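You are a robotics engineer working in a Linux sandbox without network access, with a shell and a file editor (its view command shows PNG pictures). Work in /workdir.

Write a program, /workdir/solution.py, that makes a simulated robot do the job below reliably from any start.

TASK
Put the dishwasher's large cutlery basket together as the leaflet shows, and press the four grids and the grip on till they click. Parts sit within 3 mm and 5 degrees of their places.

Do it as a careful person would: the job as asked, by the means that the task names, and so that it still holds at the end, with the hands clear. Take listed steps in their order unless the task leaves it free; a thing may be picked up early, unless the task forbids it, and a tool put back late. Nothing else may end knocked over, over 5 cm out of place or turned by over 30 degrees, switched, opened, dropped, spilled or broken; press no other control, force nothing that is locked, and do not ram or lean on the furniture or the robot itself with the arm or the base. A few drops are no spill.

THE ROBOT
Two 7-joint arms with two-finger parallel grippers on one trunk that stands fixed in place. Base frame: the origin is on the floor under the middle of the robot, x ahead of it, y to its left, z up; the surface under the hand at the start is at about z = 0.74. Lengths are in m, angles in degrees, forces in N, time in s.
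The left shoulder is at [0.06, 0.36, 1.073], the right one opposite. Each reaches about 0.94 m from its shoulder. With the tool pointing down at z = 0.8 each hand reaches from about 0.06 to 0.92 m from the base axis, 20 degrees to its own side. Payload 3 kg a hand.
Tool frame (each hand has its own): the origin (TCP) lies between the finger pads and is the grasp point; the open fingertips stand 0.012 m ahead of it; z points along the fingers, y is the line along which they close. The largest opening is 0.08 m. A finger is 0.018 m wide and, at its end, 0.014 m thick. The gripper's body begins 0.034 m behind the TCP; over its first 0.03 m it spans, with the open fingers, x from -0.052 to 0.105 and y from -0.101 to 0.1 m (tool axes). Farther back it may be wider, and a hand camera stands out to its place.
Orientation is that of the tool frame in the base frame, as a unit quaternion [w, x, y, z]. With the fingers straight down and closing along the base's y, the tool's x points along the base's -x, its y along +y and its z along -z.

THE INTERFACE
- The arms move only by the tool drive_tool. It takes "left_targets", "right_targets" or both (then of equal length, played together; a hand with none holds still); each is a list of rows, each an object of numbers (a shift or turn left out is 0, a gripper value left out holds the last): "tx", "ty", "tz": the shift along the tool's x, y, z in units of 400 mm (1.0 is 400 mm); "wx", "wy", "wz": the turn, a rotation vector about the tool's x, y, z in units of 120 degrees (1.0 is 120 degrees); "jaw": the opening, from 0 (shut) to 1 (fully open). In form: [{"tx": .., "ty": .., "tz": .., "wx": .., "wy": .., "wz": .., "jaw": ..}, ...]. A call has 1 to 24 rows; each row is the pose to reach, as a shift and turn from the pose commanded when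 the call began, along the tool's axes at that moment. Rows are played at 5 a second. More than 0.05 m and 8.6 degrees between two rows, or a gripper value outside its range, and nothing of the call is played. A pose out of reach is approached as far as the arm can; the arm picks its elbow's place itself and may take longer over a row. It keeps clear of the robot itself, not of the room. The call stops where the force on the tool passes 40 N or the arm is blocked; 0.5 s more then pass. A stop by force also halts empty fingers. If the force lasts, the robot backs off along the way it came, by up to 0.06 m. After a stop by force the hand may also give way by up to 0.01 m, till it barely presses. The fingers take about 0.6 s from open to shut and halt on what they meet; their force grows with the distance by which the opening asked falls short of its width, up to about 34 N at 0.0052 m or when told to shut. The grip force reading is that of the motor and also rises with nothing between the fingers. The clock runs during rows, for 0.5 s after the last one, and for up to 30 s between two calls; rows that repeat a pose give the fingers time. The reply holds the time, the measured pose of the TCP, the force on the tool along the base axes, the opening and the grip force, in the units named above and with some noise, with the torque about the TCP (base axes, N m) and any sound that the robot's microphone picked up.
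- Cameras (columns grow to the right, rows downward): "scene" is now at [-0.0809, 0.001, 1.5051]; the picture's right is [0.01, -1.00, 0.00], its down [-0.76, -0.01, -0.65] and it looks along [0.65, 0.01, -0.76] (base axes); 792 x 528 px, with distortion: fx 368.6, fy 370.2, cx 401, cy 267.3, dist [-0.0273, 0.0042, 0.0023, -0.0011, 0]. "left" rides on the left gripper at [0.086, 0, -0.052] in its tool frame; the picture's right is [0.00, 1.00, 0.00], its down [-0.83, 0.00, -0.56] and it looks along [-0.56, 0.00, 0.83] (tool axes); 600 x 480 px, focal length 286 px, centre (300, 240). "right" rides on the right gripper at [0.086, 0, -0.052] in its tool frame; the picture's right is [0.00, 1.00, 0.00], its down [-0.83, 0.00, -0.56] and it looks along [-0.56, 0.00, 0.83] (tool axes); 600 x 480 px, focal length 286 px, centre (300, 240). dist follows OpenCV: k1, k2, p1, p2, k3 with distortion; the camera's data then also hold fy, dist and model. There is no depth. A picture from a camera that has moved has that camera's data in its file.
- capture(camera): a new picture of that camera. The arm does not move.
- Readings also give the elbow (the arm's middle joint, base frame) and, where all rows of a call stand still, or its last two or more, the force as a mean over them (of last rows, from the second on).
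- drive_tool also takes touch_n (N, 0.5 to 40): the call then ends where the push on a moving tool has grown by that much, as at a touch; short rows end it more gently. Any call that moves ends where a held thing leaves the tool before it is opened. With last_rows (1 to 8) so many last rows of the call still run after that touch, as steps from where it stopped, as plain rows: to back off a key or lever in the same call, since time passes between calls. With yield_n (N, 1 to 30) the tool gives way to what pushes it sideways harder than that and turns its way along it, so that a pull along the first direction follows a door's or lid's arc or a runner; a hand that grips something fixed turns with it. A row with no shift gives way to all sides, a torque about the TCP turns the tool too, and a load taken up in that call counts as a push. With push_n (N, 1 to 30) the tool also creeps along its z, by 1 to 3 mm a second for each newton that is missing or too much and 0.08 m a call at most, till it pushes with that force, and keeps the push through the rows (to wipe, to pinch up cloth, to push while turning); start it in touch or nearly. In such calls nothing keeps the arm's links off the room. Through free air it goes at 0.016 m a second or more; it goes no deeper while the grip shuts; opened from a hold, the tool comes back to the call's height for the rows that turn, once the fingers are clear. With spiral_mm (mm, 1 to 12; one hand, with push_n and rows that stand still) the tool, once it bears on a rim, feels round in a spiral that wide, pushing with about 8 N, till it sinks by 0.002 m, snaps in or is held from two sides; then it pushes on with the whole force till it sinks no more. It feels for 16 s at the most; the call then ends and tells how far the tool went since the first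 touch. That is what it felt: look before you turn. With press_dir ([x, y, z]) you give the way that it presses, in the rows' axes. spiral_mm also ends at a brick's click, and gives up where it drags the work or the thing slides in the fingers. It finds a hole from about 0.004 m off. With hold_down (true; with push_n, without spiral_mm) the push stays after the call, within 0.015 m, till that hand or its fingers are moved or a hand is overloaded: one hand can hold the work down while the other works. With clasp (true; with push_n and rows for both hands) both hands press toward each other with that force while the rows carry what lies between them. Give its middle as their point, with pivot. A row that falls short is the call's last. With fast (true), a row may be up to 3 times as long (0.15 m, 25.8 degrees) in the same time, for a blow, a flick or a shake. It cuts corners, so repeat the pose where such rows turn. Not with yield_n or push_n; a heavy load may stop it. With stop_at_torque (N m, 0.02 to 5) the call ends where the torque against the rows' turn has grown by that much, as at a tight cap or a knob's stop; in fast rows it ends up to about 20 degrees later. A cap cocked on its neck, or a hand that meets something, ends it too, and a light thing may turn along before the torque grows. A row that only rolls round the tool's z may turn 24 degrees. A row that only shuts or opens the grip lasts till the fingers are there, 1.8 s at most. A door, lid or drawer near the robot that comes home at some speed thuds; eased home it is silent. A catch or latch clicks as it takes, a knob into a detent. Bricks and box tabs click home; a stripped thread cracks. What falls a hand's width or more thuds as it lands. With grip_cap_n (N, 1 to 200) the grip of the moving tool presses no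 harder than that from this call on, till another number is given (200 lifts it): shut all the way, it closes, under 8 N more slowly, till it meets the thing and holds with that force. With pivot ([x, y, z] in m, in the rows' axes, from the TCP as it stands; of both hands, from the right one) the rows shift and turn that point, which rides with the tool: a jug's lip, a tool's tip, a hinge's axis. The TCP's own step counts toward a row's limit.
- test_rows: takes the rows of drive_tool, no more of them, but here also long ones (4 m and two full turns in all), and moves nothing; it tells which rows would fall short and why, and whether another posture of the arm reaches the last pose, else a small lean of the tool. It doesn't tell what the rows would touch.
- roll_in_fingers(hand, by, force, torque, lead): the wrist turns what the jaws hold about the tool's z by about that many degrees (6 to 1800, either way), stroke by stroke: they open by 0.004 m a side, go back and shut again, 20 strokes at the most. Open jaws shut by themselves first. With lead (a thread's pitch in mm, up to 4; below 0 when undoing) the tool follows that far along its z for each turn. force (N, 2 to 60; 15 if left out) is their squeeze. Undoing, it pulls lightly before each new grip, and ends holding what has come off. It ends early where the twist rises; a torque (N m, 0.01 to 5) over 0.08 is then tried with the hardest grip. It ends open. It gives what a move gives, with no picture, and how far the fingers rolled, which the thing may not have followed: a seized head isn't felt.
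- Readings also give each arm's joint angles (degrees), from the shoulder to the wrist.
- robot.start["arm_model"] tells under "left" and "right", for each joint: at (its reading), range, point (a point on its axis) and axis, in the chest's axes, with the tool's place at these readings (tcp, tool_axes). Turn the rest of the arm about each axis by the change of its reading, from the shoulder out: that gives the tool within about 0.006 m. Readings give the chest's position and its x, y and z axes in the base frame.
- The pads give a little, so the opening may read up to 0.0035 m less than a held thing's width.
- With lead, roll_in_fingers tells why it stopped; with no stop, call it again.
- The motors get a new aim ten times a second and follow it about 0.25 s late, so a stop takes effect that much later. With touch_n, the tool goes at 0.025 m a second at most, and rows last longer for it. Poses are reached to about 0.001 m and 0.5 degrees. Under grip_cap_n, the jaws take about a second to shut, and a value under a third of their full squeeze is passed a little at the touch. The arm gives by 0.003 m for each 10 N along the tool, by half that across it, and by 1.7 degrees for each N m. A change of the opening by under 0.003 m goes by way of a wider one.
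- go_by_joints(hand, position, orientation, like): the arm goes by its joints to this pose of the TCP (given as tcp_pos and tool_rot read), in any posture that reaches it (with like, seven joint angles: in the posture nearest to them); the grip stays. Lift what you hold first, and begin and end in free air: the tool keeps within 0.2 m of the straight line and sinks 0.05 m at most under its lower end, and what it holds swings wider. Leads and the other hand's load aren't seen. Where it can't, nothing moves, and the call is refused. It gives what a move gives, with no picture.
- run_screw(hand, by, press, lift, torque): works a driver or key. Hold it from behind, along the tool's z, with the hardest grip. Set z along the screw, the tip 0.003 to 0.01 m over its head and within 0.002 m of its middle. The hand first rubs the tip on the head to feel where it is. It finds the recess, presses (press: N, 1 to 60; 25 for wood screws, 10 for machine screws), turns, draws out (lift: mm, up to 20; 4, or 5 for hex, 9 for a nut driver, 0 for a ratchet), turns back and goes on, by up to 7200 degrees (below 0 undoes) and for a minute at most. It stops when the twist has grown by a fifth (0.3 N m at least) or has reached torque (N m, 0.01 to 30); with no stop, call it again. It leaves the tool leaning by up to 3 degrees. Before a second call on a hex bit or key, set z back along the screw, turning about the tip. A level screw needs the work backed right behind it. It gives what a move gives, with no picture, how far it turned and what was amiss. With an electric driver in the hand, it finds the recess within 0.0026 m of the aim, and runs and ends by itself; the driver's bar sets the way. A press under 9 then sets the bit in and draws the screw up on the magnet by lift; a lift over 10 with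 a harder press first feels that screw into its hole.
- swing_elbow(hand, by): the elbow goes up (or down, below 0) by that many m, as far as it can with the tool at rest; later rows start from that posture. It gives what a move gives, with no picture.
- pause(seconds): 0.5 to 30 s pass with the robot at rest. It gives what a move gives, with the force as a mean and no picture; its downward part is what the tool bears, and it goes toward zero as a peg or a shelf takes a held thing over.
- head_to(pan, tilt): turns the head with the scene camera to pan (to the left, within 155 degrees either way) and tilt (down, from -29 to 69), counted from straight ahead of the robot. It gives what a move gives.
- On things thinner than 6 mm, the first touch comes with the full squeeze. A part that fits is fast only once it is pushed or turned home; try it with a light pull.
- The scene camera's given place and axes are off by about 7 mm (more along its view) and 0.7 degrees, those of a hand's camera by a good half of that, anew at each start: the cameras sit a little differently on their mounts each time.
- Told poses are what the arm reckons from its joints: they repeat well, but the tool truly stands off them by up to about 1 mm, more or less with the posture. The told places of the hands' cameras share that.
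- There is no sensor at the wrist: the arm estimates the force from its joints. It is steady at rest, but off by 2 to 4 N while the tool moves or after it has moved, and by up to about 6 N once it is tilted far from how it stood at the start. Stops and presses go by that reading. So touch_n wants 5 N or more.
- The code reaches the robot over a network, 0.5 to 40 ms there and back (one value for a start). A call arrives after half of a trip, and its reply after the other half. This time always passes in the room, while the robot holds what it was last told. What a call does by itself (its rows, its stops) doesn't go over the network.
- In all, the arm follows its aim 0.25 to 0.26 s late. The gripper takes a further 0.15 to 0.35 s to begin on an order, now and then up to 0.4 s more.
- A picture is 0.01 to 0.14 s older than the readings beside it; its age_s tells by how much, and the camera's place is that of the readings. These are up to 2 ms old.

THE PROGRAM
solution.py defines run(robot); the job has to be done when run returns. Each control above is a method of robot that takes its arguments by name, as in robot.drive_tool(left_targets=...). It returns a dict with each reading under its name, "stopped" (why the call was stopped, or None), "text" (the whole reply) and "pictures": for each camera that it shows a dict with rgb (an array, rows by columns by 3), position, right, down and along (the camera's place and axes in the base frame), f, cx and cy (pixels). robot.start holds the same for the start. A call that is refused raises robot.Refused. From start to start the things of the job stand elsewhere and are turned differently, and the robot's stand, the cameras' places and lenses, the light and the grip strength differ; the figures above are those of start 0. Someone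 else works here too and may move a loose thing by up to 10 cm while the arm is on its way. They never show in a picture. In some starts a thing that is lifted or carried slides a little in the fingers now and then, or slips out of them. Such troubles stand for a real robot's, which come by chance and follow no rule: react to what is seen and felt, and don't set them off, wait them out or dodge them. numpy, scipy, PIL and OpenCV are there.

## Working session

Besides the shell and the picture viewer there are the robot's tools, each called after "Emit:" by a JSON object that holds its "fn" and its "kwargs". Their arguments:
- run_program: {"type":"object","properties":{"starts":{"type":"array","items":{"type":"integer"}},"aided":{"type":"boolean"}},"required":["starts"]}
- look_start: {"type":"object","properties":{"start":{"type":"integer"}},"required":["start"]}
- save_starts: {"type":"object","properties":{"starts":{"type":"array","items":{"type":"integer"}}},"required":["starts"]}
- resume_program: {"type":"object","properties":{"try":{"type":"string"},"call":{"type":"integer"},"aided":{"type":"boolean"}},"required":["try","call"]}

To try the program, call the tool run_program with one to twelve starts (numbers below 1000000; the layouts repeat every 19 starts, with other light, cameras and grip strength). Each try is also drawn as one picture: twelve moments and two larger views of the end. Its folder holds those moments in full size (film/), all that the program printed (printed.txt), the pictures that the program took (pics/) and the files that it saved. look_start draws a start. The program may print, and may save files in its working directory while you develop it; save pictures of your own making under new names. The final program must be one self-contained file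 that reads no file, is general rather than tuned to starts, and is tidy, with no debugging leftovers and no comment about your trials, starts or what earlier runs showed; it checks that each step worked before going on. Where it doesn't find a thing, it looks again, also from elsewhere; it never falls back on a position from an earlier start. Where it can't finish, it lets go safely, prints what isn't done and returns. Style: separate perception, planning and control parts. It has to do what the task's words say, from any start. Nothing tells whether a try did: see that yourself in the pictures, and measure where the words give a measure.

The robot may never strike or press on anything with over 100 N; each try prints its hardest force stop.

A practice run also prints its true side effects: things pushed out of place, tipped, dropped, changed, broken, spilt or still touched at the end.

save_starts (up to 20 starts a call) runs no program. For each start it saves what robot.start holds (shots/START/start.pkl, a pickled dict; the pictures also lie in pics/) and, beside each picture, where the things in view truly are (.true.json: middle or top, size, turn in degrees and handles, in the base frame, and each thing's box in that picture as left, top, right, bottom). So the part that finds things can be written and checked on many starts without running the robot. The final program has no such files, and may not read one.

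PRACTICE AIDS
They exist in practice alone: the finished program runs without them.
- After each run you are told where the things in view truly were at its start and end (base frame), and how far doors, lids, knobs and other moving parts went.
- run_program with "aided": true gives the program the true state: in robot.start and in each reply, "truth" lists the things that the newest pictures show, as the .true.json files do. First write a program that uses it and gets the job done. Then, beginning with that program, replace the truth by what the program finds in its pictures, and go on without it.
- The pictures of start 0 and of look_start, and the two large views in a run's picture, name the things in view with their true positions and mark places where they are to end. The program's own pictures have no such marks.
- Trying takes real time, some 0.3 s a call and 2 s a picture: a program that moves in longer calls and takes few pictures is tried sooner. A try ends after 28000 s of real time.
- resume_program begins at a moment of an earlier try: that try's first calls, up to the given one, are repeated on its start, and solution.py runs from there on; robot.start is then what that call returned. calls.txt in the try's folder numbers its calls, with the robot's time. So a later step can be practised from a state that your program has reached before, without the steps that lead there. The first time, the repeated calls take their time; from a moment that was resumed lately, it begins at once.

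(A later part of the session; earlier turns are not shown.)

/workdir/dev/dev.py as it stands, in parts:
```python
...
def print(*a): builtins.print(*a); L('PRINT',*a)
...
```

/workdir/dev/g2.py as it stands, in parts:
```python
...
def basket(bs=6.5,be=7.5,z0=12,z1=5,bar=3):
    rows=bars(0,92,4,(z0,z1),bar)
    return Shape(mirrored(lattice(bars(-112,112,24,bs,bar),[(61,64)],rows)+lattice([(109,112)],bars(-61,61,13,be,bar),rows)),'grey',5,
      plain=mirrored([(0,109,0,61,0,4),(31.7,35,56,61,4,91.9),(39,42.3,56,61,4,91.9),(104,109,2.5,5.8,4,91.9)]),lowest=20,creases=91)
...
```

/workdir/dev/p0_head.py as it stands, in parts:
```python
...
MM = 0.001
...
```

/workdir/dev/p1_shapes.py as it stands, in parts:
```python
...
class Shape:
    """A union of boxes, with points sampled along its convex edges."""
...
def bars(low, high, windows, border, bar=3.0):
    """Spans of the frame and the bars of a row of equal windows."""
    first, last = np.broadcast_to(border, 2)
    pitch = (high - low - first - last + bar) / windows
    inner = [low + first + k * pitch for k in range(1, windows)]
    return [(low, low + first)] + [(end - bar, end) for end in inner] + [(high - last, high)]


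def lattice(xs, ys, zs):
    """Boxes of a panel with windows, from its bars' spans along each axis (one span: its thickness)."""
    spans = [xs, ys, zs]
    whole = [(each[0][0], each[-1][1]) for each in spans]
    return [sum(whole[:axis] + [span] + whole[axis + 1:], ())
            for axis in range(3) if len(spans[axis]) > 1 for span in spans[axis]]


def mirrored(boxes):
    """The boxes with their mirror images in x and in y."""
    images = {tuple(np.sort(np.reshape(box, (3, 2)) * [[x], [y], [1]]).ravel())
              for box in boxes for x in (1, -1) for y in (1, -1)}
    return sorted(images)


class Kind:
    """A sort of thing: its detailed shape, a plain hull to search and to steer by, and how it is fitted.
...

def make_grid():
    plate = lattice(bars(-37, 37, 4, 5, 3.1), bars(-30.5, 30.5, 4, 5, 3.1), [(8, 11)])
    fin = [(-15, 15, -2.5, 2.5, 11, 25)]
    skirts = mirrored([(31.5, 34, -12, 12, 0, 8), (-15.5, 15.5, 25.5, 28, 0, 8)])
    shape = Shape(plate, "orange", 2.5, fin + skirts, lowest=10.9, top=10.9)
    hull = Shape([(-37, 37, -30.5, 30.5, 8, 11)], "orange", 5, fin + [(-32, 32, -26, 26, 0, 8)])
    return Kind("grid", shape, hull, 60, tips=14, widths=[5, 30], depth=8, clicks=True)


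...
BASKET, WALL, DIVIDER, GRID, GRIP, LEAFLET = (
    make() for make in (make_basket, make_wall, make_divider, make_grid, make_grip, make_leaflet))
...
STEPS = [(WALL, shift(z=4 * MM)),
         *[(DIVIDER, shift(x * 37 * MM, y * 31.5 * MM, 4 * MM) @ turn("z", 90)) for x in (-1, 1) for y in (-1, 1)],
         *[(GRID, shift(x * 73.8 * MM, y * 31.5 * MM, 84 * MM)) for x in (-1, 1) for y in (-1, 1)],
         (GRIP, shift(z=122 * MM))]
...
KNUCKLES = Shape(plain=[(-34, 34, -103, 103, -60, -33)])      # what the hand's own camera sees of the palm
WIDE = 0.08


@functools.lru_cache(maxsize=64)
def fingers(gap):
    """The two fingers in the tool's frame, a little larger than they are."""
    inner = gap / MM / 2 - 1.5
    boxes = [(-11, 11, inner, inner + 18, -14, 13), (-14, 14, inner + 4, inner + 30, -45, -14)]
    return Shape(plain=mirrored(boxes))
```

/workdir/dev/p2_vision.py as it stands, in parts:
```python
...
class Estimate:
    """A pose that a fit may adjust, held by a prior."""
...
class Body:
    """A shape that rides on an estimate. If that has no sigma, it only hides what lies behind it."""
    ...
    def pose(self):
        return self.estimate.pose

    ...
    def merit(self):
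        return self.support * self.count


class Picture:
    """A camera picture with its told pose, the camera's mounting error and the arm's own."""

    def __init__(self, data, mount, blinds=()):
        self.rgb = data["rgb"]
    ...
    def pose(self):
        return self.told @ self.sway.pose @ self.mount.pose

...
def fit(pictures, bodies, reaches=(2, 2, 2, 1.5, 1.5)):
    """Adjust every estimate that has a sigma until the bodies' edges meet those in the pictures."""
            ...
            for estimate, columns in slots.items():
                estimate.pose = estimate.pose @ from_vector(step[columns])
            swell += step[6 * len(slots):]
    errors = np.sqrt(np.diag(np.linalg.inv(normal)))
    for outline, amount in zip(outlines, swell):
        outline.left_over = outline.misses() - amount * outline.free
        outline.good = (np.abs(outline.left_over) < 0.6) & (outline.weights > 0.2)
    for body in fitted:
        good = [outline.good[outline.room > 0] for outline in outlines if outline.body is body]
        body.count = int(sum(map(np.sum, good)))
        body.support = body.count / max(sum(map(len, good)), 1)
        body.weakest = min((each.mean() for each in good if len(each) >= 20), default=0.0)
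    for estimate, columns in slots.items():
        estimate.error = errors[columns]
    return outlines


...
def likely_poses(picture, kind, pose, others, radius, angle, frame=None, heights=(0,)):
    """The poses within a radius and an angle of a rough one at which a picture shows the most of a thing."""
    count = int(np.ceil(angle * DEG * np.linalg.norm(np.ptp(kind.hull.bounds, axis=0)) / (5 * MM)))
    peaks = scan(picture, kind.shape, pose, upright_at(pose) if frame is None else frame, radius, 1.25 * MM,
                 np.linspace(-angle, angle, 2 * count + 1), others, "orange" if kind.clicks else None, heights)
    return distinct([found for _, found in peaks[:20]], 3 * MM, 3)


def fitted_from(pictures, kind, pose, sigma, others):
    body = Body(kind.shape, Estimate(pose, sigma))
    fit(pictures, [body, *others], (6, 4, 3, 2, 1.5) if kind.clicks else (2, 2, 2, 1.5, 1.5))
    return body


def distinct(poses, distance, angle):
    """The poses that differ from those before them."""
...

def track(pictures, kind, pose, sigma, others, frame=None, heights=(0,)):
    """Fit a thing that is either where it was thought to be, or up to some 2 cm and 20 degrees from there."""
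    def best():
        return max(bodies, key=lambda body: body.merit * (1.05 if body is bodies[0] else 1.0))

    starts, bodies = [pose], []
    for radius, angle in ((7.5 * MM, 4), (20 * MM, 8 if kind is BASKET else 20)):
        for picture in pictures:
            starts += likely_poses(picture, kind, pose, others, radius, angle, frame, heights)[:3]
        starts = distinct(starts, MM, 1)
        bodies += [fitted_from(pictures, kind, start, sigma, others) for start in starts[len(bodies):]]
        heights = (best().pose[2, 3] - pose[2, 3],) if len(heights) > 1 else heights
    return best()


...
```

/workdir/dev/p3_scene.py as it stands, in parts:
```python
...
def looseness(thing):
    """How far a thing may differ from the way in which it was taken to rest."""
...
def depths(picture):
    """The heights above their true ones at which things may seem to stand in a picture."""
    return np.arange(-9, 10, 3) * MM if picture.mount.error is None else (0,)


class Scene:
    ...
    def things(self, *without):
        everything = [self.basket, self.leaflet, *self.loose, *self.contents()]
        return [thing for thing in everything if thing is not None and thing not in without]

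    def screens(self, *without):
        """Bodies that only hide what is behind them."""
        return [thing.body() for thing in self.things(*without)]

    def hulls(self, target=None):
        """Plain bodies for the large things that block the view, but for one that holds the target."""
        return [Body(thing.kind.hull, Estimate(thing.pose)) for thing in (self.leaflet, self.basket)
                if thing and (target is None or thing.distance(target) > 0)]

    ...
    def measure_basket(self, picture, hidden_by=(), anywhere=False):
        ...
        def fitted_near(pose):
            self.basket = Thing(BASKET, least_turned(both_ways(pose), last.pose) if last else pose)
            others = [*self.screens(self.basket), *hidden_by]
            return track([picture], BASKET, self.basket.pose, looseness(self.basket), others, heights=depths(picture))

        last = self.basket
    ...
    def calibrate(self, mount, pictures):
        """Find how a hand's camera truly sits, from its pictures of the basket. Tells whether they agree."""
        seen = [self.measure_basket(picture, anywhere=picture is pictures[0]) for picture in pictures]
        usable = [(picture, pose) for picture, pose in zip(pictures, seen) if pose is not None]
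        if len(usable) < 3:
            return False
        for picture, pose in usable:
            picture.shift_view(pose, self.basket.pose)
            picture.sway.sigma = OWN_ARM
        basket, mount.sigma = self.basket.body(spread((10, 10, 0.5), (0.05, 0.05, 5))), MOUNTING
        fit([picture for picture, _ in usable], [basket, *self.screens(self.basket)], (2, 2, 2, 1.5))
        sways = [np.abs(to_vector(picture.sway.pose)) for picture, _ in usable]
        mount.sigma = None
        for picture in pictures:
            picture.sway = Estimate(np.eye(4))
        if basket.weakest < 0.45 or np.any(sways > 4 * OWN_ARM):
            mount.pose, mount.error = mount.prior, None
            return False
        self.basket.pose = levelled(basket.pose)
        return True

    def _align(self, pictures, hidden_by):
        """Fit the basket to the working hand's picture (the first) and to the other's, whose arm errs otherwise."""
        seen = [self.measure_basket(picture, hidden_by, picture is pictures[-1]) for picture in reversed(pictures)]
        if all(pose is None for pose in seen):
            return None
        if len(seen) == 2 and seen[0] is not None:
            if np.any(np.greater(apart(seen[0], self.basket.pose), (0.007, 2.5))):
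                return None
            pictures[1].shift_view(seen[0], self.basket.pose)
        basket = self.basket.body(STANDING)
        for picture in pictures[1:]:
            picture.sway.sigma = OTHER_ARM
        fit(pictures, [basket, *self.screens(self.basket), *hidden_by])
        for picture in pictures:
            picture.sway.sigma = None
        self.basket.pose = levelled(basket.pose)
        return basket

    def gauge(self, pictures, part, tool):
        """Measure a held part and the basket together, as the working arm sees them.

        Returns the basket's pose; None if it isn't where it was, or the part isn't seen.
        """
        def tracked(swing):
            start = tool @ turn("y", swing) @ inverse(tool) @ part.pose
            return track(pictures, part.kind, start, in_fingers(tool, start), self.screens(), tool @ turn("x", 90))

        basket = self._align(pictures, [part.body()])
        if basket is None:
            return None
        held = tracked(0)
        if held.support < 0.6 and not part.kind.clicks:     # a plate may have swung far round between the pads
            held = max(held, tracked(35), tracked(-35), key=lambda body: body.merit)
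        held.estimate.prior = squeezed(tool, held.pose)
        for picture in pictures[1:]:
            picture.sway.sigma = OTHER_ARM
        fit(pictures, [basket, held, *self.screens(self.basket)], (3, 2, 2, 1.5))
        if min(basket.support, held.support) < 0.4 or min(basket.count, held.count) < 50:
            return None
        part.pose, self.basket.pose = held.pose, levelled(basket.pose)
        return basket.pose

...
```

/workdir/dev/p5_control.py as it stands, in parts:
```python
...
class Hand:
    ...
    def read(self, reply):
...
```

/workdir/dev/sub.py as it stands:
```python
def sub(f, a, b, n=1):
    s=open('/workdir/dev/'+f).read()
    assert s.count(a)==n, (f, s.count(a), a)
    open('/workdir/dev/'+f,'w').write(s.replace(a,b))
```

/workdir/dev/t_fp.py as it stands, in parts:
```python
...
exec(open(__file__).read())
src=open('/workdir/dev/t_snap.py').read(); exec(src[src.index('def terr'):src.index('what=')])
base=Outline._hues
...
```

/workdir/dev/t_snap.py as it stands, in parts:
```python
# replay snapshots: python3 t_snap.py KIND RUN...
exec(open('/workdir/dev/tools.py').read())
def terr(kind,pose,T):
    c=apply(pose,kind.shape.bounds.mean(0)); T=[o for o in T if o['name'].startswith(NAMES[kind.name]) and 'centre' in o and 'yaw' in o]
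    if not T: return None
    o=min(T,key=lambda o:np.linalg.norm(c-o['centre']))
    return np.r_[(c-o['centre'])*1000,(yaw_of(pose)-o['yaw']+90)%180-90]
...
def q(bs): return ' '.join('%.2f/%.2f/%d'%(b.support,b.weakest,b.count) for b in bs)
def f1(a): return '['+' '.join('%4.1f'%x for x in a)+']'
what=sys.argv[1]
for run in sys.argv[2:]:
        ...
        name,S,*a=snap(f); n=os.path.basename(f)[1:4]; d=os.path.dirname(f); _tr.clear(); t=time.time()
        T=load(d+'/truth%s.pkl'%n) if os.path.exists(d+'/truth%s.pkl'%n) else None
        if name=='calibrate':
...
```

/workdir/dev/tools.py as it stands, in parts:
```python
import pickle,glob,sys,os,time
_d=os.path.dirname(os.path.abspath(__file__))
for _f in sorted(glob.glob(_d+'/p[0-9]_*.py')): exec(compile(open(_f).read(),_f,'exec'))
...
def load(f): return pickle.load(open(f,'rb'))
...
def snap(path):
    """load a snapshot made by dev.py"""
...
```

```bash
cd /workdir; cmp solution.py dev/solution_032.py && echo "solution.py = 032"; cat dev/mk.sh dev/sub.py; grep -n "BASKET" dev/p[2-6]*.py; cat dev/dev.py
```

```text
solution.py = 032
#!/bin/bash
# mk.sh extra...: solution.py = p*.py + extras
cd /workdir/dev; cat p[0-9]_*.py "$@" > ../solution.py; python3 -c "compile(open('/workdir/solution.py').read(),'s','exec')"
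def sub(f, a, b, n=1):
    s=open('/workdir/dev/'+f).read()
    assert s.count(a)==n, (f, s.count(a), a)
    open('/workdir/dev/'+f,'w').write(s.replace(a,b))
dev/p2_vision.py:359:    for radius, angle in ((7.5 * MM, 4), (20 * MM, 8 if kind is BASKET else 20)):
dev/p3_scene.py:54:    if thing.kind is BASKET:
dev/p3_scene.py:165:            self.basket = Thing(BASKET, least_turned(both_ways(pose), last.pose) if last else pose)
dev/p3_scene.py:167:            return track([picture], BASKET, self.basket.pose, looseness(self.basket), others, heights=depths(picture))
dev/p3_scene.py:173:            roughs = [levelled(pose) for pose in self._candidates(picture, BASKET)
dev/p3_scene.py:177:                       if body.support > 0.55 and body.count > BASKET.least and body.merit >= to_beat]
dev/p3_scene.py:182:        self.basket = Thing(BASKET, levelled(body.pose))


# ---- dev harness ----
import pickle, time, io, traceback, builtins
np.set_printoptions(precision=2,suppress=True,linewidth=200)
_log=open('log.txt','w'); _st=dict(n=0,t=0,truth=None,pics=0); _t0=time.time()
def vec(T): return to_vector(T)/spread(1,1)
def L(*a): builtins.print(*a,file=_log,flush=True)
def print(*a): builtins.print(*a); L('PRINT',*a)
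_G={n:v for n,v in list(globals().items()) if isinstance(v,Kind)}
_G.update({n+'.'+a:getattr(v,a) for n,v in list(_G.items()) for a in ('shape','hull')}); _G['PALM']=PALM; _G['KNUCKLES']=KNUCKLES
_IDS={id(v):n for n,v in _G.items()}
def _flat(o):
    if isinstance(o,Picture): return ('Picture',{k:_flat(v) for k,v in o.__dict__.items() if k!='_layers'})
    if id(o) in _IDS: return ('G',_IDS[id(o)])
    if id(o) in _st.setdefault('rgb',{}): return ('rgb',_st['rgb'][id(o)][0])
    if isinstance(o,(_Robot,Grasp)) or callable(o): return None
    if type(o).__name__ in ('Scene','Thing','Estimate','Body','Shape','Hand','Job'): return (type(o).__name__,{**{k:_flat(v) for k,v in o.__dict__.items()},'_id':id(o)})
    if isinstance(o,set): return ('set',[_flat(v) for v in o])
    if isinstance(o,(list,tuple)): return ('list',[_flat(v) for v in o])
    if isinstance(o,dict): return ('dict',{k:_flat(v) for k,v in o.items()})
    return o
class _Robot:
    def __init__(s,r): s.r=r; s.start=r.start; s.Refused=r.Refused
    def __getattr__(s,name):
        def call(**k):
            _st['n']+=1
            try: r=getattr(s.r,name)(**k)
            except s.Refused as e: L('   %d REFUSED'%_st['n'],name,e); raise
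            if name=='capture':
                c=k['camera']; a=r['pictures'][c]['rgb']; _st.setdefault('rgb',{})[id(a)]=('%03d_%s'%(_st['n'],c),a); _st['pics']+=1; cv2.imwrite('c%03d_%s.png'%(_st['n'],c),a[...,::-1],[cv2.IMWRITE_PNG_COMPRESSION,1])
                if r.get('truth'): _st['truth']=r['truth']; pickle.dump(r['truth'],open('truth%03d.pkl'%_st['n'],'wb'))
                L('   %d pic %s'%(_st['n'],c),*[l for l in r['text'].split('\n') if 'heard' in l])
            elif name=='test_rows':
                if 'fall short' in r['text']: L('   %d test'%_st['n'],r['text'][:170])
            else:
                side='left' if 'left_targets' in k or k.get('hand')=='left' else 'right'
                extra=[l for l in r['text'].split('\n') if not l.startswith(('left_','right_','time','chest','head pan','truth')) and 'joints allow' not in l]
                q=shift(*r[side+'_tcp_pos']); q[:3,:3]=Rotation.from_quat(np.roll(r[side+'_tool_rot'],-1)).as_matrix()
                L('   %d %s t=%.0f n=%d p=%s y=%.0f l=%.0f F=%s g=%.1f %s'%(_st['n'],side[0] if name=='drive_tool' else name,r['time'],len(k.get(side+'_targets',())),np.round(q[:3,3]*1000,1),heading(side,q)[0],lean_of(q@DOWN),np.round(r[side+'_contact_force']),r[side+'_finger_gap']*1000,'T%g'%k['touch_n'] if 'touch_n' in k else ''),*[e[:150] for e in extra],np.round(r[side+'_joint angles'])[[0,1,2,4,5]].astype(int))
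                _st['t']=r['time']
            return r
        return call
_NAMES={'basket':'large','handle wall':'handle wall','divider':'small','grid':'spoon','grip':'handle grip'}
def _err(kind,pose):
    c=apply(pose,kind.shape.bounds.mean(0)); T=[o for o in _st['truth'] or () if o['name'].startswith(_NAMES.get(kind.name,'?')) and 'centre' in o]
    if not T: return ''
    o=min(T,key=lambda o:np.linalg.norm(c-o['centre']))
    return 'err %s %.1f'%(np.round((c-o['centre'])*1000,1),(yaw_of(pose)-o.get('yaw',0)+90)%180-90)
def _d(t): return '%s %s yaw %.1f lean %.1f %s'%(t.kind.name,np.round(t.pose[:3,3]*1000,1),yaw_of(t.pose),lean_of(t.pose),_err(t.kind,t.pose))
_fit=fit; _last=[]
def fit(pictures,bodies,*a):
    o=_fit(pictures,bodies,*a); _last[:]=[b for b in bodies if b.estimate.sigma is not None]; return o
_track=track
def track(pictures,kind,pose,*a,**k):
    b=_track(pictures,kind,pose,*a,**k); L('      track',kind.name,vec(inverse(pose)@b.pose),'%.2f/%.2f/%d'%(b.support,b.weakest,b.count)); return b
def _wrap(name,show):
    f=getattr(Scene,name)
    def g(self,*a):
        pickle.dump(_flat([name,self,*a]),open('s%03d_%s%s.pkl'%(_st['n'],name,'_'+a[1].name.split()[-1] if name=='detect' else ''),'wb')); t=time.process_time()
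        r=f(self,*a); L('  >',name,'%.1fs'%(time.process_time()-t),show(self,r,*a)); return r
    setattr(Scene,name,g)
def _q(): return ' '.join('%.2f/%.2f/%d'%(b.support,b.weakest,b.count) for b in _last)
_wrap('detect',lambda s,r,p,k:k.name+''.join('\n        '+_d(t) for t in r))
_wrap('confirm',lambda s,r,t,p:'%s %s'%(r,_d(t)))
_wrap('calibrate',lambda s,r,m,p:'%s %s %s %s'%(r,vec(m.pose),_q(),_d(s.basket)))
_wrap('gauge',lambda s,r,p,t,tool:'%s %s sway %s\n        %s\n        %s'%(r is not None,_q(),vec(p[-1].sway.pose),_d(s.basket),_d(t)))
_wrap('measure_leaflet',lambda s,r,p:s.leaflet and _d(s.leaflet))
_mb=Scene.measure_basket
def _measure_basket(s,p,*a,**k):
    if s.basket is None: pickle.dump(_flat(['measure_basket',s,p]),open('s%03d_measure_basket.pkl'%_st['n'],'wb'))
    return _mb(s,p,*a,**k)
Scene.measure_basket=_measure_basket
_wrap('offset_from_seat',lambda s,r,*a:None if r is None else vec(r))
_fp=Job.fit_part
def _fit_part(self,kind,seat):
    L('== step',len(self.scene.fitted),kind.name,'call',_st['n'],'real %.0f cpu %.0f'%(time.time()-_t0,time.process_time())); pickle.dump(_flat(self),open('job%03d.pkl'%_st['n'],'wb')); _fp(self,kind,seat)
Job.fit_part=_fit_part
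_en=Job.enter
def _enter(hand,tool,*a):
    L('  > enter correction',vec(inverse(raised(tool,hand.height_over(tool)))@hand.pose)); r=_en(hand,tool,*a); L('  > enter',hand.load.name,r,vec(inverse(tool)@hand.pose))
    if not r: _st['blocked']=_st.get('blocked',0)+1
    return r
Job.enter=staticmethod(_enter)
def run(robot):
    try: Job(_Robot(robot)).run()
    except Exception: print(traceback.format_exc()[-500:])
    print('calls %d pics %d sim %.0f real %.0f cpu %.0f blocked %d'%(_st['n'],_st['pics'],_st['t'],time.time()-_t0,time.process_time(),_st.get('blocked',0)))
```

```bash
cd /workdir; cat dev/p4_planning.py dev/p5_control.py
```

```text
# ======================================================================================
# Planning: reach, clearance, routes, viewpoints and grasps
# ======================================================================================

SIDES = {"left": 1, "right": -1}
DOWN = turn("y", 180)       # fingers down, the camera on the robot's side of them
ARM_GAP = 0.04              # kept between the two arms
LOOK_HEIGHT = 0.06          # of the last look at a part, above its grasp
CRUISE = TABLE + TALLEST + 0.012    # the lowest point of what is carried


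def tool_pose(place, yaw=0.0, pitch=0.0):
    """A tool pose; with a pitch the fingers point away from the camera's side."""
    return shift(*place) @ turn("z", yaw) @ turn("y", -pitch) @ DOWN


def rest_pose(side):
    return tool_pose((0.38, 0.52 * SIDES[side], 1.08), 15 * SIDES[side])


def shoulder(side):
    return np.array([0.06, 0.36 * SIDES[side], 1.073])


def bearing(side, point):
    x, y, _ = point - shoulder(side)
    return np.arctan2(y, x) / DEG


def wrist(side, tool):
    flange = apply(tool, [0, 0, -0.207])
    outward = flange - shoulder(side)
    outward -= tool[:3, 2] * (outward @ tool[:3, 2])
    return flange - 0.088 * outward / np.linalg.norm(outward)


def heading(side, tool):
    """The tool's yaw, in the turn that the last joint allows, and that joint's angle."""
    rotation, base = (tool @ DOWN)[:3, :3], bearing(side, wrist(side, tool))
    yaw = np.arctan2(rotation[1, 0] - rotation[0, 1], rotation[0, 0] + rotation[1, 1]) / DEG
    joint = (SIDES[side] * (yaw - base) + 225) % 360 - 225
    return base + SIDES[side] * joint, joint


def slack(side, tool):
    """How far a pose lies inside the arm's reach; below 0 outside it."""
    place = wrist(side, tool)
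    stretch = np.linalg.norm(place - shoulder(side))
    off_trunk = place[0] - 0.17
    return min(0.712 - stretch, stretch - 0.25, off_trunk, (150 - abs(heading(side, tool)[1] + 45)) * 0.004)


def arm_balls(side, tool, elbow=None):
    """Middles and radii of balls that cover the hand and the forearm; an unknown elbow is taken to be up."""
    start, end = shoulder(side), wrist(side, tool)
    if elbow is None:
        span = np.linalg.norm(end - start)
        along = (end - start) / span
        up = np.array([0, 0, 1]) - along * along[2]
        ahead = (span ** 2 + 0.327 ** 2 - 0.393 ** 2) / (2 * span)
        elbow = start + along * ahead + up / np.linalg.norm(up) * np.sqrt(max(0.327 ** 2 - ahead ** 2, 0))
    hand = np.array([(0, 30, -10, 35), (0, -30, -10, 35), (0, 65, -70, 55), (0, -65, -70, 55), (0, 0, -70, 55),
                     (85, 0, -55, 35), (0, 0, -145, 65), (0, 0, -225, 70)]) * MM
    return np.c_[np.r_[apply(tool, hand[:, :3]), np.linspace(end, elbow, 6)], np.r_[hand[:, 3], [0.075] * 6]]


def arm_gap(side, tools, balls):
    """The least room between an arm at some tool poses and the other arm's balls."""
    mine = np.concatenate([arm_balls(side, tool) for tool in tools])[:, None]
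    return np.min(np.linalg.norm(mine[..., :3] - balls[:, :3], axis=2) - mine[..., 3] - balls[:, 3])


def opposite(side):
    return "right" if side == "left" else "left"


def clearance(cloud, tool, fingers_shape=None):
    """The room between the hand and the things, the trays' rims included."""
    near = apply(inverse(tool), cloud)
    near = near[np.all(np.abs(near - (0, 0, -0.12)) < (0.18, 0.18, 0.25), axis=1)]
    shapes = [PALM, fingers_shape] if fingers_shape else [PALM]
    over_rims = apply(tool, PALM.corners)[:, 2].min() - TABLE - 0.015
    return min([over_rims] + [shape.distance(near).min(initial=0.07) for shape in shapes])


def between(side, start, goal, step=0.035):
    """Poses from a start to a goal, in steps that the arm takes, turning the way that the wrist can."""
    yaws = [heading(side, pose)[0] for pose in (start, goal)]
    leans = [to_vector(turn("z", -yaw) @ pose @ DOWN)[3:] for yaw, pose in zip(yaws, (start, goal))]
    ends = np.array([np.r_[pose[:3, 3], yaw * DEG, lean] for pose, yaw, lean in zip((start, goal), yaws, leans)])
    change = ends[1] - ends[0]
    steps = max(1, int(np.ceil(max(np.linalg.norm(change[:3]) / step, np.linalg.norm(change[3:]) / (7 * DEG)))))
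    return [shift(*row[:3]) @ turn("z", row[3] / DEG) @ from_vector(np.r_[0, 0, 0, row[4:]]) @ DOWN
            for row in np.linspace(*ends, steps + 1)[1:]]


def routes(side, start, goal, cloud, gap, hang):
    """Ways that lead up, across and down to a goal, clear of the things, the most direct first.

    `hang` is how far a load reaches below the tool.
    """
    def lifted(pose, height, pull=0.0):
        inward = (shoulder(side) - pose[:3, 3]) * (1, 1, 0)
        return shift(*inward / np.linalg.norm(inward) * pull) @ raised(pose, max(0, height - pose[2, 3]))

    def room(poses):
        return min(min(clearance(cloud, pose, shape), slack(side, pose) + 0.02) for pose in poses)

    shape, cruise = fingers(gap), CRUISE + (hang or 0.04)
    ways = [[lifted(start, height), lifted(start, height, pull), lifted(goal, height, pull), lifted(goal, height)]
            for pull in (0, 0.08, 0.16) for height in (cruise, cruise + 0.07)]
    ways.append([lifted(start, cruise), lifted(start, cruise, 0.08), rest_pose(side), lifted(goal, cruise)])
    if not hang and np.linalg.norm((goal - start)[:2, 3]) < 0.12:
        ways.insert(0, [])
    enough, tried = min(0.02, room([start, goal]) - 2 * MM), []
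    for way in ways:
        poses = [start]
        for stop in way + [goal]:
            if np.abs(stop - poses[-1]).max() > 1e-4 or len(poses) == 1 and stop is goal:
                poses += between(side, poses[-1], stop)
        if not any(np.array_equal(poses, other) for _, other in tried):
            tried.append((room(poses), poses))
            if tried[-1][0] >= enough:
                yield poses[1:]
    for space, poses in sorted(tried, key=lambda each: -each[0]):
        if min(enough - 0.005, 0.004) < space < enough:
            yield poses[1:]


def view_of(target, distance, yaw, pitch):
    """The tool pose from which the hand's camera looks straight at a point."""
    camera = tool_pose((0, 0, 0), yaw, pitch) @ CAMERA
    return tool_pose(target - apply(camera, [0, 0, distance]), yaw, pitch)


def viewpoints(side, target, distance, yaws, pitch, scene, balls=None):
    """Tool poses with a free view of a point, unlike each other and clear of an arm's balls; the wished one first."""
    def cost(view):
        off = min(abs((view[1] - yaw + 180) % 360 - 180) for yaw in yaws)
        return (off / 25) ** 2 + ((view[0] - distance) / 0.05) ** 2 + ((view[2] - pitch) / 15) ** 2

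    views = itertools.product(distance + np.arange(-0.04, 0.21, 0.04), np.arange(-180, 180, 10), range(-20, 36, 5))
    shape, cloud, hulls, given = fingers(WIDE), scene.cloud(), scene.hulls(target), []
    for view in sorted(views, key=cost):
        tool = view_of(target, *view)
        if (tool[2, 3] > TABLE + TALLEST + 0.04 and slack(side, tool) > 0.005 and abs(heading(side, tool)[1]) < 110
                and all(apart(tool, other)[0] > 0.06 for other in given)
                and (balls is None or arm_gap(side, [tool], balls) > ARM_GAP + 0.02)
                and not screened(tool @ CAMERA, target, hulls)[0] and clearance(cloud, tool, shape) > 0.04):
            given.append(tool)
            yield tool


class Grasp:
    """A way to take a part, given by the tool's poses in the part's frame after and before the fingers close.

    They come down `play` wider than the part, and still get hold of it if a touch stops them `leeway` short.
    """

    def __init__(self, hold, approach, width, cost, play=0.02, leeway=3 * MM):
        self.hold, self.approach, self.width, self.cost, self.leeway = hold, approach, width, cost, leeway
        self.opening = min(width + play, WIDE)

    def resembles(self, other):
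        """Do the fingers come down in much the same places?"""
        return self.width == other.width and apart(self.hold, other.hold)[0] < 0.01


@functools.lru_cache(maxsize=None)
def top_grasps(kind):
    """The ways to take a part from above, as it is to be set, the plainest first.

    The tool may close across it, lean in the plane between its fingers, sit off the middle, or come rolled, in
    which case the part turns to the pads as they close.
    """
    ways = [(across, 0, 0.0) for across in range(len(kind.widths))]
    if kind is GRIP:
        ways += [(0, roll, offset) for roll in (0, 12, -12) for offset in (0, 0.02, -0.02) if roll or offset]
    grasps, leans = [], (0, 8, -8, 14, -14, 20, -20, 28, -28, -40)
    for (across, roll, offset), lean, flip in itertools.product(ways, leans, (0, 180)):
        height = kind.tips + (12 * np.cos(lean * DEG) + 9 * np.sin(abs(lean) * DEG) + 0.35 * abs(roll)) * MM
        hold = tool_pose((offset, 0, height), flip + 90 * across, lean)
        rolled = shift(z=kind.middle[2]) @ turn("x", roll) @ shift(z=-kind.middle[2])
        cost = abs(lean) + 2 * abs(roll) + 800 * abs(offset) + 400 * kind.widths[across] * across
        grasps.append(Grasp(hold, rolled @ hold, kind.widths[across], cost))
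    return sorted(grasps, key=lambda grasp: grasp.cost)


@functools.lru_cache(maxsize=None)
def face_grasps(kind):
    """The ways to take a plate that lies flat, which leave its top free: by its side edges, or by a pair of ribs."""
    width, sideways, back = (58.2, (0,), 6) if kind is DIVIDER else (10.6, (37, -37), 10)
    holds = [turn("z", face) @ tool_pose(np.array([x, -back, z]) * MM, 90, 90)
             for z in (30, 44, 18, 6) for x in sideways for face in (0, 180)]
    return [Grasp(hold, hold, width * MM, abs(hold[2, 3] / MM - 30) / 2, 0.009, 8 * MM) for hold in holds]


def meeting_poses(giver):
    """Where a hand holds out a plate, half upright, for the other one to take."""
    return both_ways(shift(0.42, 0.03 * SIDES[giver], 0.96) @ turn("x", 45 * SIDES[giver]))


def strain(side, tool, height, cloud, fingers_shape=None):
    """How hard it is for a hand to come down to a pose from a height above it; infinite if it can't."""
    reach = min(slack(side, tool), slack(side, raised(tool, height)))
    room = clearance(cloud, tool, fingers_shape) if reach > 0 and lean_of(tool @ DOWN) < 55 else 0
    if room < 4 * MM:
        return np.inf
    return 1000 * (max(0.02 - reach, 0) + max(0.02 - room, 0)) + abs(heading(side, tool)[1] + 10) / 30


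def plan_setting(side, kind, hold, goals, cloud):
    """The best of the goals for a part that the tool holds at `hold`: (strain, goal, height of the release).

    A divider slides down the last bit by itself, which keeps the palm off the handle.
    """
    def rating(goal, height):
        tool = raised(goal @ hold, height)
        return strain(side, tool, kind.depth + 0.06 - height, cloud) + 1500 * (height - heights[0])

    heights = (0.018, 0.03, 0.042) if kind is DIVIDER else (0.0,)
    rated = [(rating(goal, height), goal, height) for goal in goals for height in heights]
    return min(rated, key=lambda each: each[0])


def plan_transfer(part, goals, cloud, sides=SIDES, grasps=top_grasps):
    """The best hand and grasp to take a part to one of the goals: (strain, side, grasp)."""
    best = (np.inf, None, None)
    for grasp, side in itertools.product(grasps(part.kind), sides):
        total = grasp.cost + 15 * part.tried.count((side, grasp))
        total += 20 * sum(grasp.resembles(failed) for _, failed in part.tried)
        if total < best[0]:
            total += strain(side, part.pose @ grasp.approach, LOOK_HEIGHT + 0.1, cloud, fingers(grasp.opening))
        if total < best[0]:
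            total += plan_setting(side, part.kind, grasp.hold, goals, cloud)[0]
        if total < best[0]:
            best = (total, side, grasp)
    return best


def free_places(cloud):
    """Shifts to bare spots of the table in front of the robot, the roomiest and handiest first."""
    tree = cKDTree(cloud[:, :2])
    spots = sorted(itertools.product(np.arange(0.38, 0.7, 0.04), np.arange(-0.24, 0.2, 0.04)),
                   key=lambda spot: abs(spot[0] - 0.48) + abs(spot[1]) - 3 * min(tree.query(spot)[0], 0.13))
    return [shift(*spot) for spot in spots if tree.query(spot)[0] > 0.07][:12]


def plan_relay(part, goals, cloud):
    """For a part that no one grasp takes to a goal: the poses on the table where it can be taken anew."""
    for place, yaw in itertools.product(free_places(cloud), (0, 90, 45, 135)):
        stop = place @ turn("z", yaw) @ part.kind.resting()
        if (plan_transfer(Thing(part.kind, stop), goals, cloud)[0] < 30
                and plan_transfer(part, both_ways(stop), cloud)[0] < np.inf):
            return both_ways(stop)
    return None


def plan_handover(plate, goals, cloud):
    """For a plate that lies flat: (strain, the hand that picks it up, its pose). A divider may go either way up."""
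    poses = [plate.pose] + [plate.pose @ shift(z=2 * plate.kind.middle[2]) @ turn("y", 180)] * (plate.kind is DIVIDER)
    options = []
    for giver in SIDES:
        onward = plan_transfer(Thing(plate.kind, meeting_poses(giver)[0]), goals, cloud, [opposite(giver)])[0]
        options += [(onward + plan_transfer(Thing(plate.kind, pose, plate.tried), meeting_poses(giver), cloud, [giver],
                                            face_grasps)[0], giver, pose) for pose in poses]
    return min(options, key=lambda option: option[0])


def plan_drag(part, cloud):
    """For a part that lies too near to something for a grasp: a hand, and the poses between which it drags it clear.

    The way leads toward the robot rather than sideways, where the trays stand.
    """
    def room(offset):
        return tree.query(skin[:, :2] + offset)[0].min()

    def free_for_grasp(offset):
        tools = [(shift(*offset) @ part.pose @ grasp.approach, fingers(grasp.opening)) for grasp in grasps]
        return any(clearance(cloud, tool, shape) > 0.01 for tool, shape in tools if lean_of(tool @ DOWN) < 55)

    grasps = (face_grasps if part.fallen else top_grasps)(part.kind)[:6]
    tree, skin = cKDTree(cloud[:, :2]), apply(part.pose, part.kind.skin)
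    inner = part.middle + 0.7 * (skin - part.middle)
    spot = raised(shift(*inner[tree.query(inner[:, :2])[0].argmax()]), 0.016)
    touches = [(side, spot @ tool_pose((0, 0, 0), yaw, pitch), abs(pitch) / 3)
               for side, yaw, pitch in itertools.product(SIDES, range(0, 360, 10), (0, 10, -20, -40))]
    touches.sort(key=lambda touch: touch[2] + strain(*touch[:2], 0.16, cloud, fingers(0)))
    offsets = [length * np.array([np.cos(angle), np.sin(angle)])
               for length in np.arange(0.015, 0.17, 0.015) for angle in np.arange(0, 360, 15) * DEG]
    shares = np.linspace(0, 1, 8)
    for offset in sorted(offsets, key=lambda offset: np.linalg.norm(offset) + offset[0] / 2 + abs(offset[1])):
        if (part.middle[0] + offset[0] > 0.36 and free_for_grasp(offset)
                and all(room(share * offset) > min(room(0) - 2 * MM, 5 * MM) for share in shares)):
            for side, tool, _ in touches[:12]:
                way = [shift(*share * offset) @ tool for share in shares]
                if all(strain(side, pose, 0.1, cloud, fingers(0)) < np.inf for pose in way):
                    return side, tool, shift(*offset) @ tool
    return None


# ======================================================================================
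# Control: one arm with its gripper and its camera
# ======================================================================================

REST_JOINTS = [-27, -35, 0, 150, 0, 64, -12]


class Trouble(Exception):
    """Something went wrong that a fresh look and another try may mend."""


class Lost(Trouble):
    """A part has gone astray; `part` tells where it last was."""

    def __init__(self, message, part):
        super().__init__(message)
        self.part = part


class Stuck(Trouble):
    """Trying again is of no use."""


class Hand:
    def __init__(self, robot, side):
        self.robot, self.side = robot, side
        self.mount = Estimate(np.eye(4))
        self.load = self.hold = None    # the kind of part in the fingers, and the tool's pose in that part's frame
        self.width = 0.0                # of what the fingers hold
        self.clicked = False
        self.read(robot.start)

    def read(self, reply):
        self.pose = shift(*reply[f"{self.side}_tcp_pos"])
        self.pose[:3, :3] = Rotation.from_quat(np.roll(reply[f"{self.side}_tool_rot"], -1)).as_matrix()
        self.gap = reply[f"{self.side}_finger_gap"]
        self.elbow = np.array(reply[f"{self.side}_elbow"])
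        self.twisted = abs(reply[f"{self.side}_joint angles"][2]) > 35
        self.stopped = reply["stopped"]
        self.clicked |= "snap" in reply["text"]

    @property
    def part(self):
        return Thing(self.load, self.pose @ inverse(self.hold))

    @property
    def holds_by_face(self):
        return lean_of(self.hold @ DOWN) > 60

    @property
    def hang(self):
        """How far the load reaches below the tool."""
        return self.pose[2, 3] - apply(self.part.pose, self.load.hull.corners)[:, 2].min() if self.load else 0.0

    def balls(self, *poses):
        """The room that the arm takes up now, and at some poses nearby."""
        return np.concatenate([arm_balls(self.side, pose, self.elbow) for pose in (self.pose, *poses)])

    def rows(self, poses, gap=None):
        steps = np.array([to_vector(inverse(self.pose) @ pose) for pose in poses])
        for last, step in zip(steps[:, 3:], steps[1:, 3:]):
            if np.linalg.norm(step - last) > np.pi:       # past half a circle, keep turning the same way round
                step *= 1 - 2 * np.pi / np.linalg.norm(step)
        rows = [dict(zip(("tx", "ty", "tz", "wx", "wy", "wz"), step.tolist())) for step in steps / spread(400, 120)]
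        if gap is not None:
            rows[0]["jaw"] = gap / WIDE
        return {f"{self.side}_targets": rows}

    def can_follow(self, poses):
        """Ask the robot whether the arm gets through some poses."""
        try:
            return "fall short" not in self.robot.test_rows(**self.rows(poses[::-1 - len(poses) // 24][::-1]))["text"]
        except self.robot.Refused:
            return False

    def drive(self, poses, gap=None, **options):
        """Play poses as rows. Tells whether they were played to their end."""
        for first in range(0, len(poses), 24):
            batch = poses[first:first + 24]
            try:
                self.read(self.robot.drive_tool(**self.rows(batch, gap), **options))
            except self.robot.Refused as refusal:
                raise Trouble(f"the {self.side} arm refused a move: {refusal}") from None
            if self.load and (self.gap < 0.4 * self.width or "left the tool" in (self.stopped or "")):
                part, self.load = self.part, None
                raise Lost(f"the {part.kind.name} slipped out of the {self.side} hand", part)
            if self.stopped or np.any(np.greater(apart(batch[-1], self.pose), (0.012, 3))):
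                return False
        return True

    def follow(self, poses, gap=None):
        """Go along poses through free air, and come to rest at the last."""
        if not self.drive([*poses, poses[-1]], gap):
            raise Trouble(f"the {self.side} hand didn't get through: {self.stopped or 'it fell short'}")

    def unwind(self, goal):
        """Go to a pose by the joints, which gets the arm out of an awkward posture. Tells whether it went."""
        turned = np.roll(Rotation.from_matrix(goal[:3, :3]).as_quat(), 1)
        try:
            self.read(self.robot.go_by_joints(hand=self.side, position=goal[:3, 3].tolist(),
                                              orientation=turned.tolist(), like=REST_JOINTS))
        except self.robot.Refused:
            return False
        return True

    def move(self, goal, gap=None):
        """Go straight to a pose nearby."""
        self.follow(between(self.side, self.pose, goal), gap)

    def rise(self, height):
        self.move(raised(self.pose, height))

    def lower(self, goal, start, end, step, force=8.0, gap=None):
        """Come straight down on a goal between two heights above it, till a touch. Returns the height reached."""
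        heights = np.linspace(start, end, 1 + int(np.ceil(abs(start - end) / step)))
        poses = between(self.side, self.pose, raised(goal, start)) + [raised(goal, height) for height in heights[1:]]
        if not self.drive(poses, gap, touch_n=force) and not self.stopped:
            raise Trouble(f"the {self.side} hand fell short")
        return self.height_over(goal)

    def height_over(self, goal):
        return self.pose[2, 3] - goal[2, 3]

    def grip(self, gap):
        self.drive([self.pose], gap)

    def take(self, part, grasp):
        """Close the fingers on a part. Tells whether they met its width; if not, they open again."""
        if self.stopped:
            self.rise(1.2 * MM)     # fingertips that bear on something would jam
        hold = inverse(part.pose) @ self.pose @ inverse(grasp.approach) @ grasp.hold
        self.grip(0)
        if max(grasp.width - 3 * MM, 0.4 * grasp.width) < self.gap < grasp.width + 2 * MM:
            self.load, self.hold, self.width, self.clicked = part.kind, hold, grasp.width, False
        else:
            self.grip(max(grasp.opening, min(self.gap + 0.016, WIDE)))
        return self.load is not None

    def release(self):
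        self.load = None
        self.grip(min(self.gap + 0.016, WIDE))

    def picture(self, other):
        """A picture in which this hand's fingers and the other hand hide what is behind them."""
        data = self.robot.capture(camera=self.side)["pictures"][self.side]
        blinds = [(fingers(self.gap), self.pose), (KNUCKLES, self.pose),
                  (fingers(other.gap), other.pose), (PALM, other.pose)]
        return Picture(data, self.mount, [Body(shape, Estimate(pose)) for shape, pose in blinds])
```

```bash
cd /workdir/dev; mkdir -p old9; cp p[0-9]_*.py old9/
cat > /tmp/ed.py <<'EOF'
exec(open('/workdir/dev/sub.py').read())
sub('p1_shapes.py','''def make_grid():
    plate = lattice(bars(-37, 37, 4, 5, 3.1), bars(-30.5, 30.5, 4, 5, 3.1), [(8, 11)])
    fin = [(-15, 15, -2.5, 2.5, 11, 25)]
    skirts = mirrored([(31.5, 34, -12, 12, 0, 8), (-15.5, 15.5, 25.5, 28, 0, 8)])
    shape = Shape(plate, "orange", 2.5, fin + skirts, lowest=10.9, top=10.9)
    hull = Shape([(-37, 37, -30.5, 30.5, 8, 11)], "orange", 5, fin + [(-32, 32, -26, 26, 0, 8)])
    return Kind("grid", shape, hull, 60, tips=14, widths=[5, 30], depth=8, clicks=True)
''','''def make_grid(places=((0, 0, 0),), spacing=2.5):
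    """One grid, or several that lie side by side."""
    def placed(boxes):
        return [np.repeat(place, 2) + box for place in places for box in boxes]

    plate = lattice(bars(-37, 37, 4, 5, 3.1), bars(-30.5, 30.5, 4, 5, 3.1), [(8, 11)])
    fin = [(-15, 15, -2.5, 2.5, 11, 25)]
    skirts = mirrored([(31.5, 34, -12, 12, 0, 8), (-15.5, 15.5, 25.5, 28, 0, 8)])
    face = places[0][2] + 10.9
    shape = Shape(placed(plate), "orange", spacing, placed(fin + skirts), lowest=face, top=face)
    hull = Shape(placed([(-37, 37, -30.5, 30.5, 8, 11)]), "orange", 5, placed(fin + [(-32, 32, -26, 26, 0, 8)]))
    return Kind("grid", shape, hull, 60, tips=14, widths=[5, 30], depth=8, clicks=True)
''')
sub('p1_shapes.py','''WIDE = 0.08

''','''WIDE = 0.08


@functools.lru_cache(maxsize=None)
def landmarks(steps):
    """What sits on the basket so exactly after some steps that it can be measured by it: the grids, as one thing."""
    places = [seat[:3, 3] / MM for kind, seat in STEPS[:steps] if kind is GRID]
    return [make_grid(places, 4)] if places else []

''')
sub('p2_vision.py','''        good = [outline.good[outline.room > 0] for outline in outlines if outline.body is body]
''','''        good = [outline.good[outline.room > 0] for outline in outlines if outline.body.estimate is body.estimate]
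''')
sub('p2_vision.py','''def fitted_from(pictures, kind, pose, sigma, others):
    body = Body(kind.shape, Estimate(pose, sigma))
    fit(pictures, [body, *others], (6, 4, 3, 2, 1.5) if kind.clicks else (2, 2, 2, 1.5, 1.5))
    return body
''','''def fitted_from(pictures, kind, pose, sigma, others, riders=()):
    body = Body(kind.shape, Estimate(pose, sigma))
    fit(pictures, [body, *body.carrying(riders), *others], (6, 4, 3, 2, 1.5) if kind.clicks else (2, 2, 2, 1.5, 1.5))
    return body
''')
sub('p2_vision.py','''        return self.support * self.count

''','''        return self.support * self.count

    def carrying(self, riders):
        """Bodies for kinds of thing that are fixed to this one, in its frame. Their edges count with its own."""
        return [Body(kind.shape, self.estimate) for kind in riders]

''')
sub('p2_vision.py','''def track(pictures, kind, pose, sigma, others, frame=None, heights=(0,)):''','''def track(pictures, kind, pose, sigma, others, frame=None, heights=(0,), riders=()):''')
sub('p2_vision.py','''    starts, bodies = [pose], []
    for radius, angle in ((7.5 * MM, 4), (20 * MM, 8 if kind is BASKET else 20)):
        for picture in pictures:
            starts += likely_poses(picture, kind, pose, others, radius, angle, frame, heights)[:3]
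        starts = distinct(starts, MM, 1)
        bodies += [fitted_from(pictures, kind, start, sigma, others) for start in starts[len(bodies):]]
''','''    starts, bodies, covers = [pose], [], Body(kind.shape, Estimate(pose)).carrying(riders)
    for radius, angle in ((7.5 * MM, 4), (20 * MM, 8 if kind is BASKET else 20)):
        for picture in pictures:
            starts += likely_poses(picture, kind, pose, [*others, *covers], radius, angle, frame, heights)[:3]
            for rider in riders:
                starts += likely_poses(picture, rider, pose, others, radius, angle, frame, heights)[:2]
        starts = distinct(starts, MM, 1)
        bodies += [fitted_from(pictures, kind, start, sigma, others, riders) for start in starts[len(bodies):]]
''')
sub('p3_scene.py','''    def hulls(self, target=None):
''','''    @property
    def landmarks(self):
        return landmarks(len(self.fitted))

    def surroundings(self):
        """Screens for all but the basket and the landmarks on it."""
        return [thing.body() for thing in self.things(self.basket) if thing.kind is not GRID or thing in self.loose]

    def hulls(self, target=None):
''')
sub('p3_scene.py','''            others = [*self.screens(self.basket), *hidden_by]
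            return track([picture], BASKET, self.basket.pose, looseness(self.basket), others, heights=depths(picture))
''','''            return track([picture], BASKET, self.basket.pose, looseness(self.basket),
                         [*self.surroundings(), *hidden_by], heights=depths(picture), riders=self.landmarks)
''')
sub('p3_scene.py','''[basket, *self.screens(self.basket)], (2, 2, 2, 1.5))''','''[basket, *self.surroundings()], (2, 2, 2, 1.5))''')
sub('p3_scene.py','''        fit(pictures, [basket, *self.screens(self.basket), *hidden_by])''','''        fit(pictures, [basket, *basket.carrying(self.landmarks), *self.surroundings(), *hidden_by])''')
sub('p3_scene.py','''        fit(pictures, [basket, held, *self.screens(self.basket)], (3, 2, 2, 1.5))''','''        fit(pictures, [basket, held, *basket.carrying(self.landmarks), *self.surroundings()], (3, 2, 2, 1.5))''')
EOF
python3 /tmp/ed.py
cat > t_lid.py <<'EOF'
# gauge snapshots with fitted grids: python3 t_lid.py OUT RUNGLOB...   (CODE=dir for other code)
import os,sys
src=open('/workdir/dev/tools.py').read()
if os.environ.get('CODE'): src=src.replace("_d=os.path.dirname(os.path.abspath(__file__))","_d='/workdir/dev/%s'"%os.environ['CODE'])
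exec(src)
exec(open('/workdir/dev/t_snap.py').read().split("tools.py').read())\n")[1].split("what=sys.argv")[0])
res={}
for run in sys.argv[2:]:
    for f in sorted(glob.glob('/workdir/runs/%s/s*_gauge.pkl'%run)):
        _,S,pics,part,tool=snap(f); n=os.path.basename(f)[1:4]; d=os.path.dirname(f)
        if len(S.fitted)<6: continue
        T=load(d+'/truth%s.pkl'%n) if os.path.exists(d+'/truth%s.pkl'%n) else None
        _tr.clear(); t=time.time(); r=S.gauge(pics,part,tool)
        s='%s %s n=%d | %s | %s'%(r is not None,part.kind.name,len(S.fitted),q(_tr[:-1] if r is not None else _tr),q(_last[:2]))
        e=None
        if T and r is not None:
            eb=terr(BASKET,r,T); e=terr(part.kind,part.pose,T)-eb; e[:3]=part.pose[:3,:3].T@e[:3]; s+=' basket '+f1(eb[[0,1,3]])+' rel '+f1(e[[0,1,3]])
        res[d,n]=(r,part.pose,e)
        print(os.path.basename(d)[-7:],n,'%.1fs'%(time.time()-t),s,flush=True)
pickle.dump(res,open(sys.argv[1],'wb'))
EOF
export OMP_NUM_THREADS=1 OPENBLAS_NUM_THREADS=1; time python3 t_lid.py /tmp/l124.pkl 038_start124
```

```text
tart124 233 14.8s True grid n=6 | 0.64/0.51/334 0.62/0.50/335 0.31/0.29/119 0.16/0.07/141 0.51/0.46/247 0.37/0.36/68 0.67/0.64/322 | 0.66/0.52/660 0.69/0.58/207 basket [-0.7  0.5 -0.5] rel [ 0.5 -0.2  1.1]
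tart124 257 14.0s True grid n=7 | 0.64/0.52/509 0.65/0.52/526 0.22/0.20/134 0.25/0.14/230 0.37/0.23/145 0.85/0.72/415 | 0.73/0.54/938 0.74/0.35/221 basket [ 0.1  0.8 -0.3] rel [-1.3 -0.0 -0.1]
tart124 281 10.6s True grid n=8 | 0.68/0.64/188 0.65/0.60/177 0.35/0.27/96 0.51/0.44/312 | 0.56/0.41/486 0.58/0.45/191 basket [-0.5  0.2 -0.2] rel [-1.2 -0.2 -0.2]
tart124 290 9.9s True grid n=8 | 0.67/0.64/162 0.68/0.64/162 0.57/0.50/342 | 0.60/0.50/504 0.58/0.51/154 basket [-0.5  0.1 -0.2] rel [-1.0  0.4  0.9]
tart124 302 10.0s True grid n=8 | 0.61/0.60/131 0.60/0.60/124 0.55/0.48/338 | 0.60/0.51/494 0.52/0.51/126 basket [-0.5  0.0 -0.2] rel [ 0.7 -0.2  0.4]
tart124 314 11.1s True grid n=8 | 0.65/0.58/178 0.66/0.63/165 0.49/0.45/98 0.54/0.46/349 | 0.60/0.50/553 0.53/0.46/132 basket [-0.8  0.3 -0.3] rel [ 3.6  0.3  0.9]
tart124 326 12.4s True grid n=8 | 0.66/0.64/186 0.66/0.59/180 0.36/0.34/104 0.58/0.52/169 0.55/0.48/363 | 0.58/0.46/526 0.56/0.47/187 basket [-0.5  0.1 -0.3] rel [-1.6  0.2  0.2]
tart124 335 3.2s True grid n=8 | 0.72/0.71/194 0.57/0.52/367 | 0.63/0.54/577 0.59/0.50/192 basket [-0.7  0.4 -0.3] rel [-0.0 -0.2  0.6]
tart124 344 11.6s True grid n=8 | 0.68/0.64/165 0.67/0.67/172 0.57/0.56/125 0.55/0.49/349 | 0.57/0.46/507 0.46/0.37/119 basket [-0.4  0.1 -0.2] rel [-1.1  0.0  0.8]
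tart124 362 12.7s True grid n=8 | 0.65/0.62/169 0.65/0.61/157 0.43/0.41/105 0.56/0.49/353 | 0.62/0.54/558 0.50/0.38/123 basket [-0.5  0.1 -0.2] rel [ 1.1  0.3  1.0]
tart124 374 12.1s True grid n=8 | 0.70/0.66/221 0.67/0.61/223 0.39/0.27/121 0.53/0.47/359 | 0.59/0.48/601 0.60/0.52/191 basket [-0.6  0.8 -0.3] rel [ 0.5 -0.2  0.3]
tart124 386 10.2s True grid n=8 | 0.62/0.59/149 0.64/0.53/174 0.54/0.46/339 | 0.58/0.48/513 0.61/0.53/210 basket [-0.5 -0.1 -0.2] rel [ 0.7  0.3  0.2]
tart124 398 11.4s True grid n=8 | 0.68/0.65/167 0.68/0.66/163 0.51/0.44/309 | 0.58/0.49/515 0.49/0.45/118 basket [-0.4  0.2 -0.2] rel [ 3.1 -0.3  0.7]
tart124 407 11.9s True grid n=8 | 0.66/0.65/172 0.65/0.63/163 0.52/0.43/110 0.58/0.54/364 | 0.60/0.54/548 0.51/0.33/131 basket [-0.4  0.3 -0.3] rel [ 0.5  0.4  0.1]
tart124 414 10.4s True grid n=8 | 0.67/0.60/132 0.69/0.61/136 0.48/0.11/68 0.61/0.56/252 | 0.62/0.56/396 0.74/0.71/240 basket [-0.5  0.3 -0.3] rel [ 0.1  0.0 -0.2]
tart124 439 3.5s True grip n=9 | 0.72/0.61/516 0.71/0.55/670 | 0.71/0.57/1190 0.84/0.73/102 basket [-0.6  0.3 -0.4] rel [-0.7 -0.5  0.0]
real	2m51.243s
user	2m51.388s
sys	0m3.141s
```

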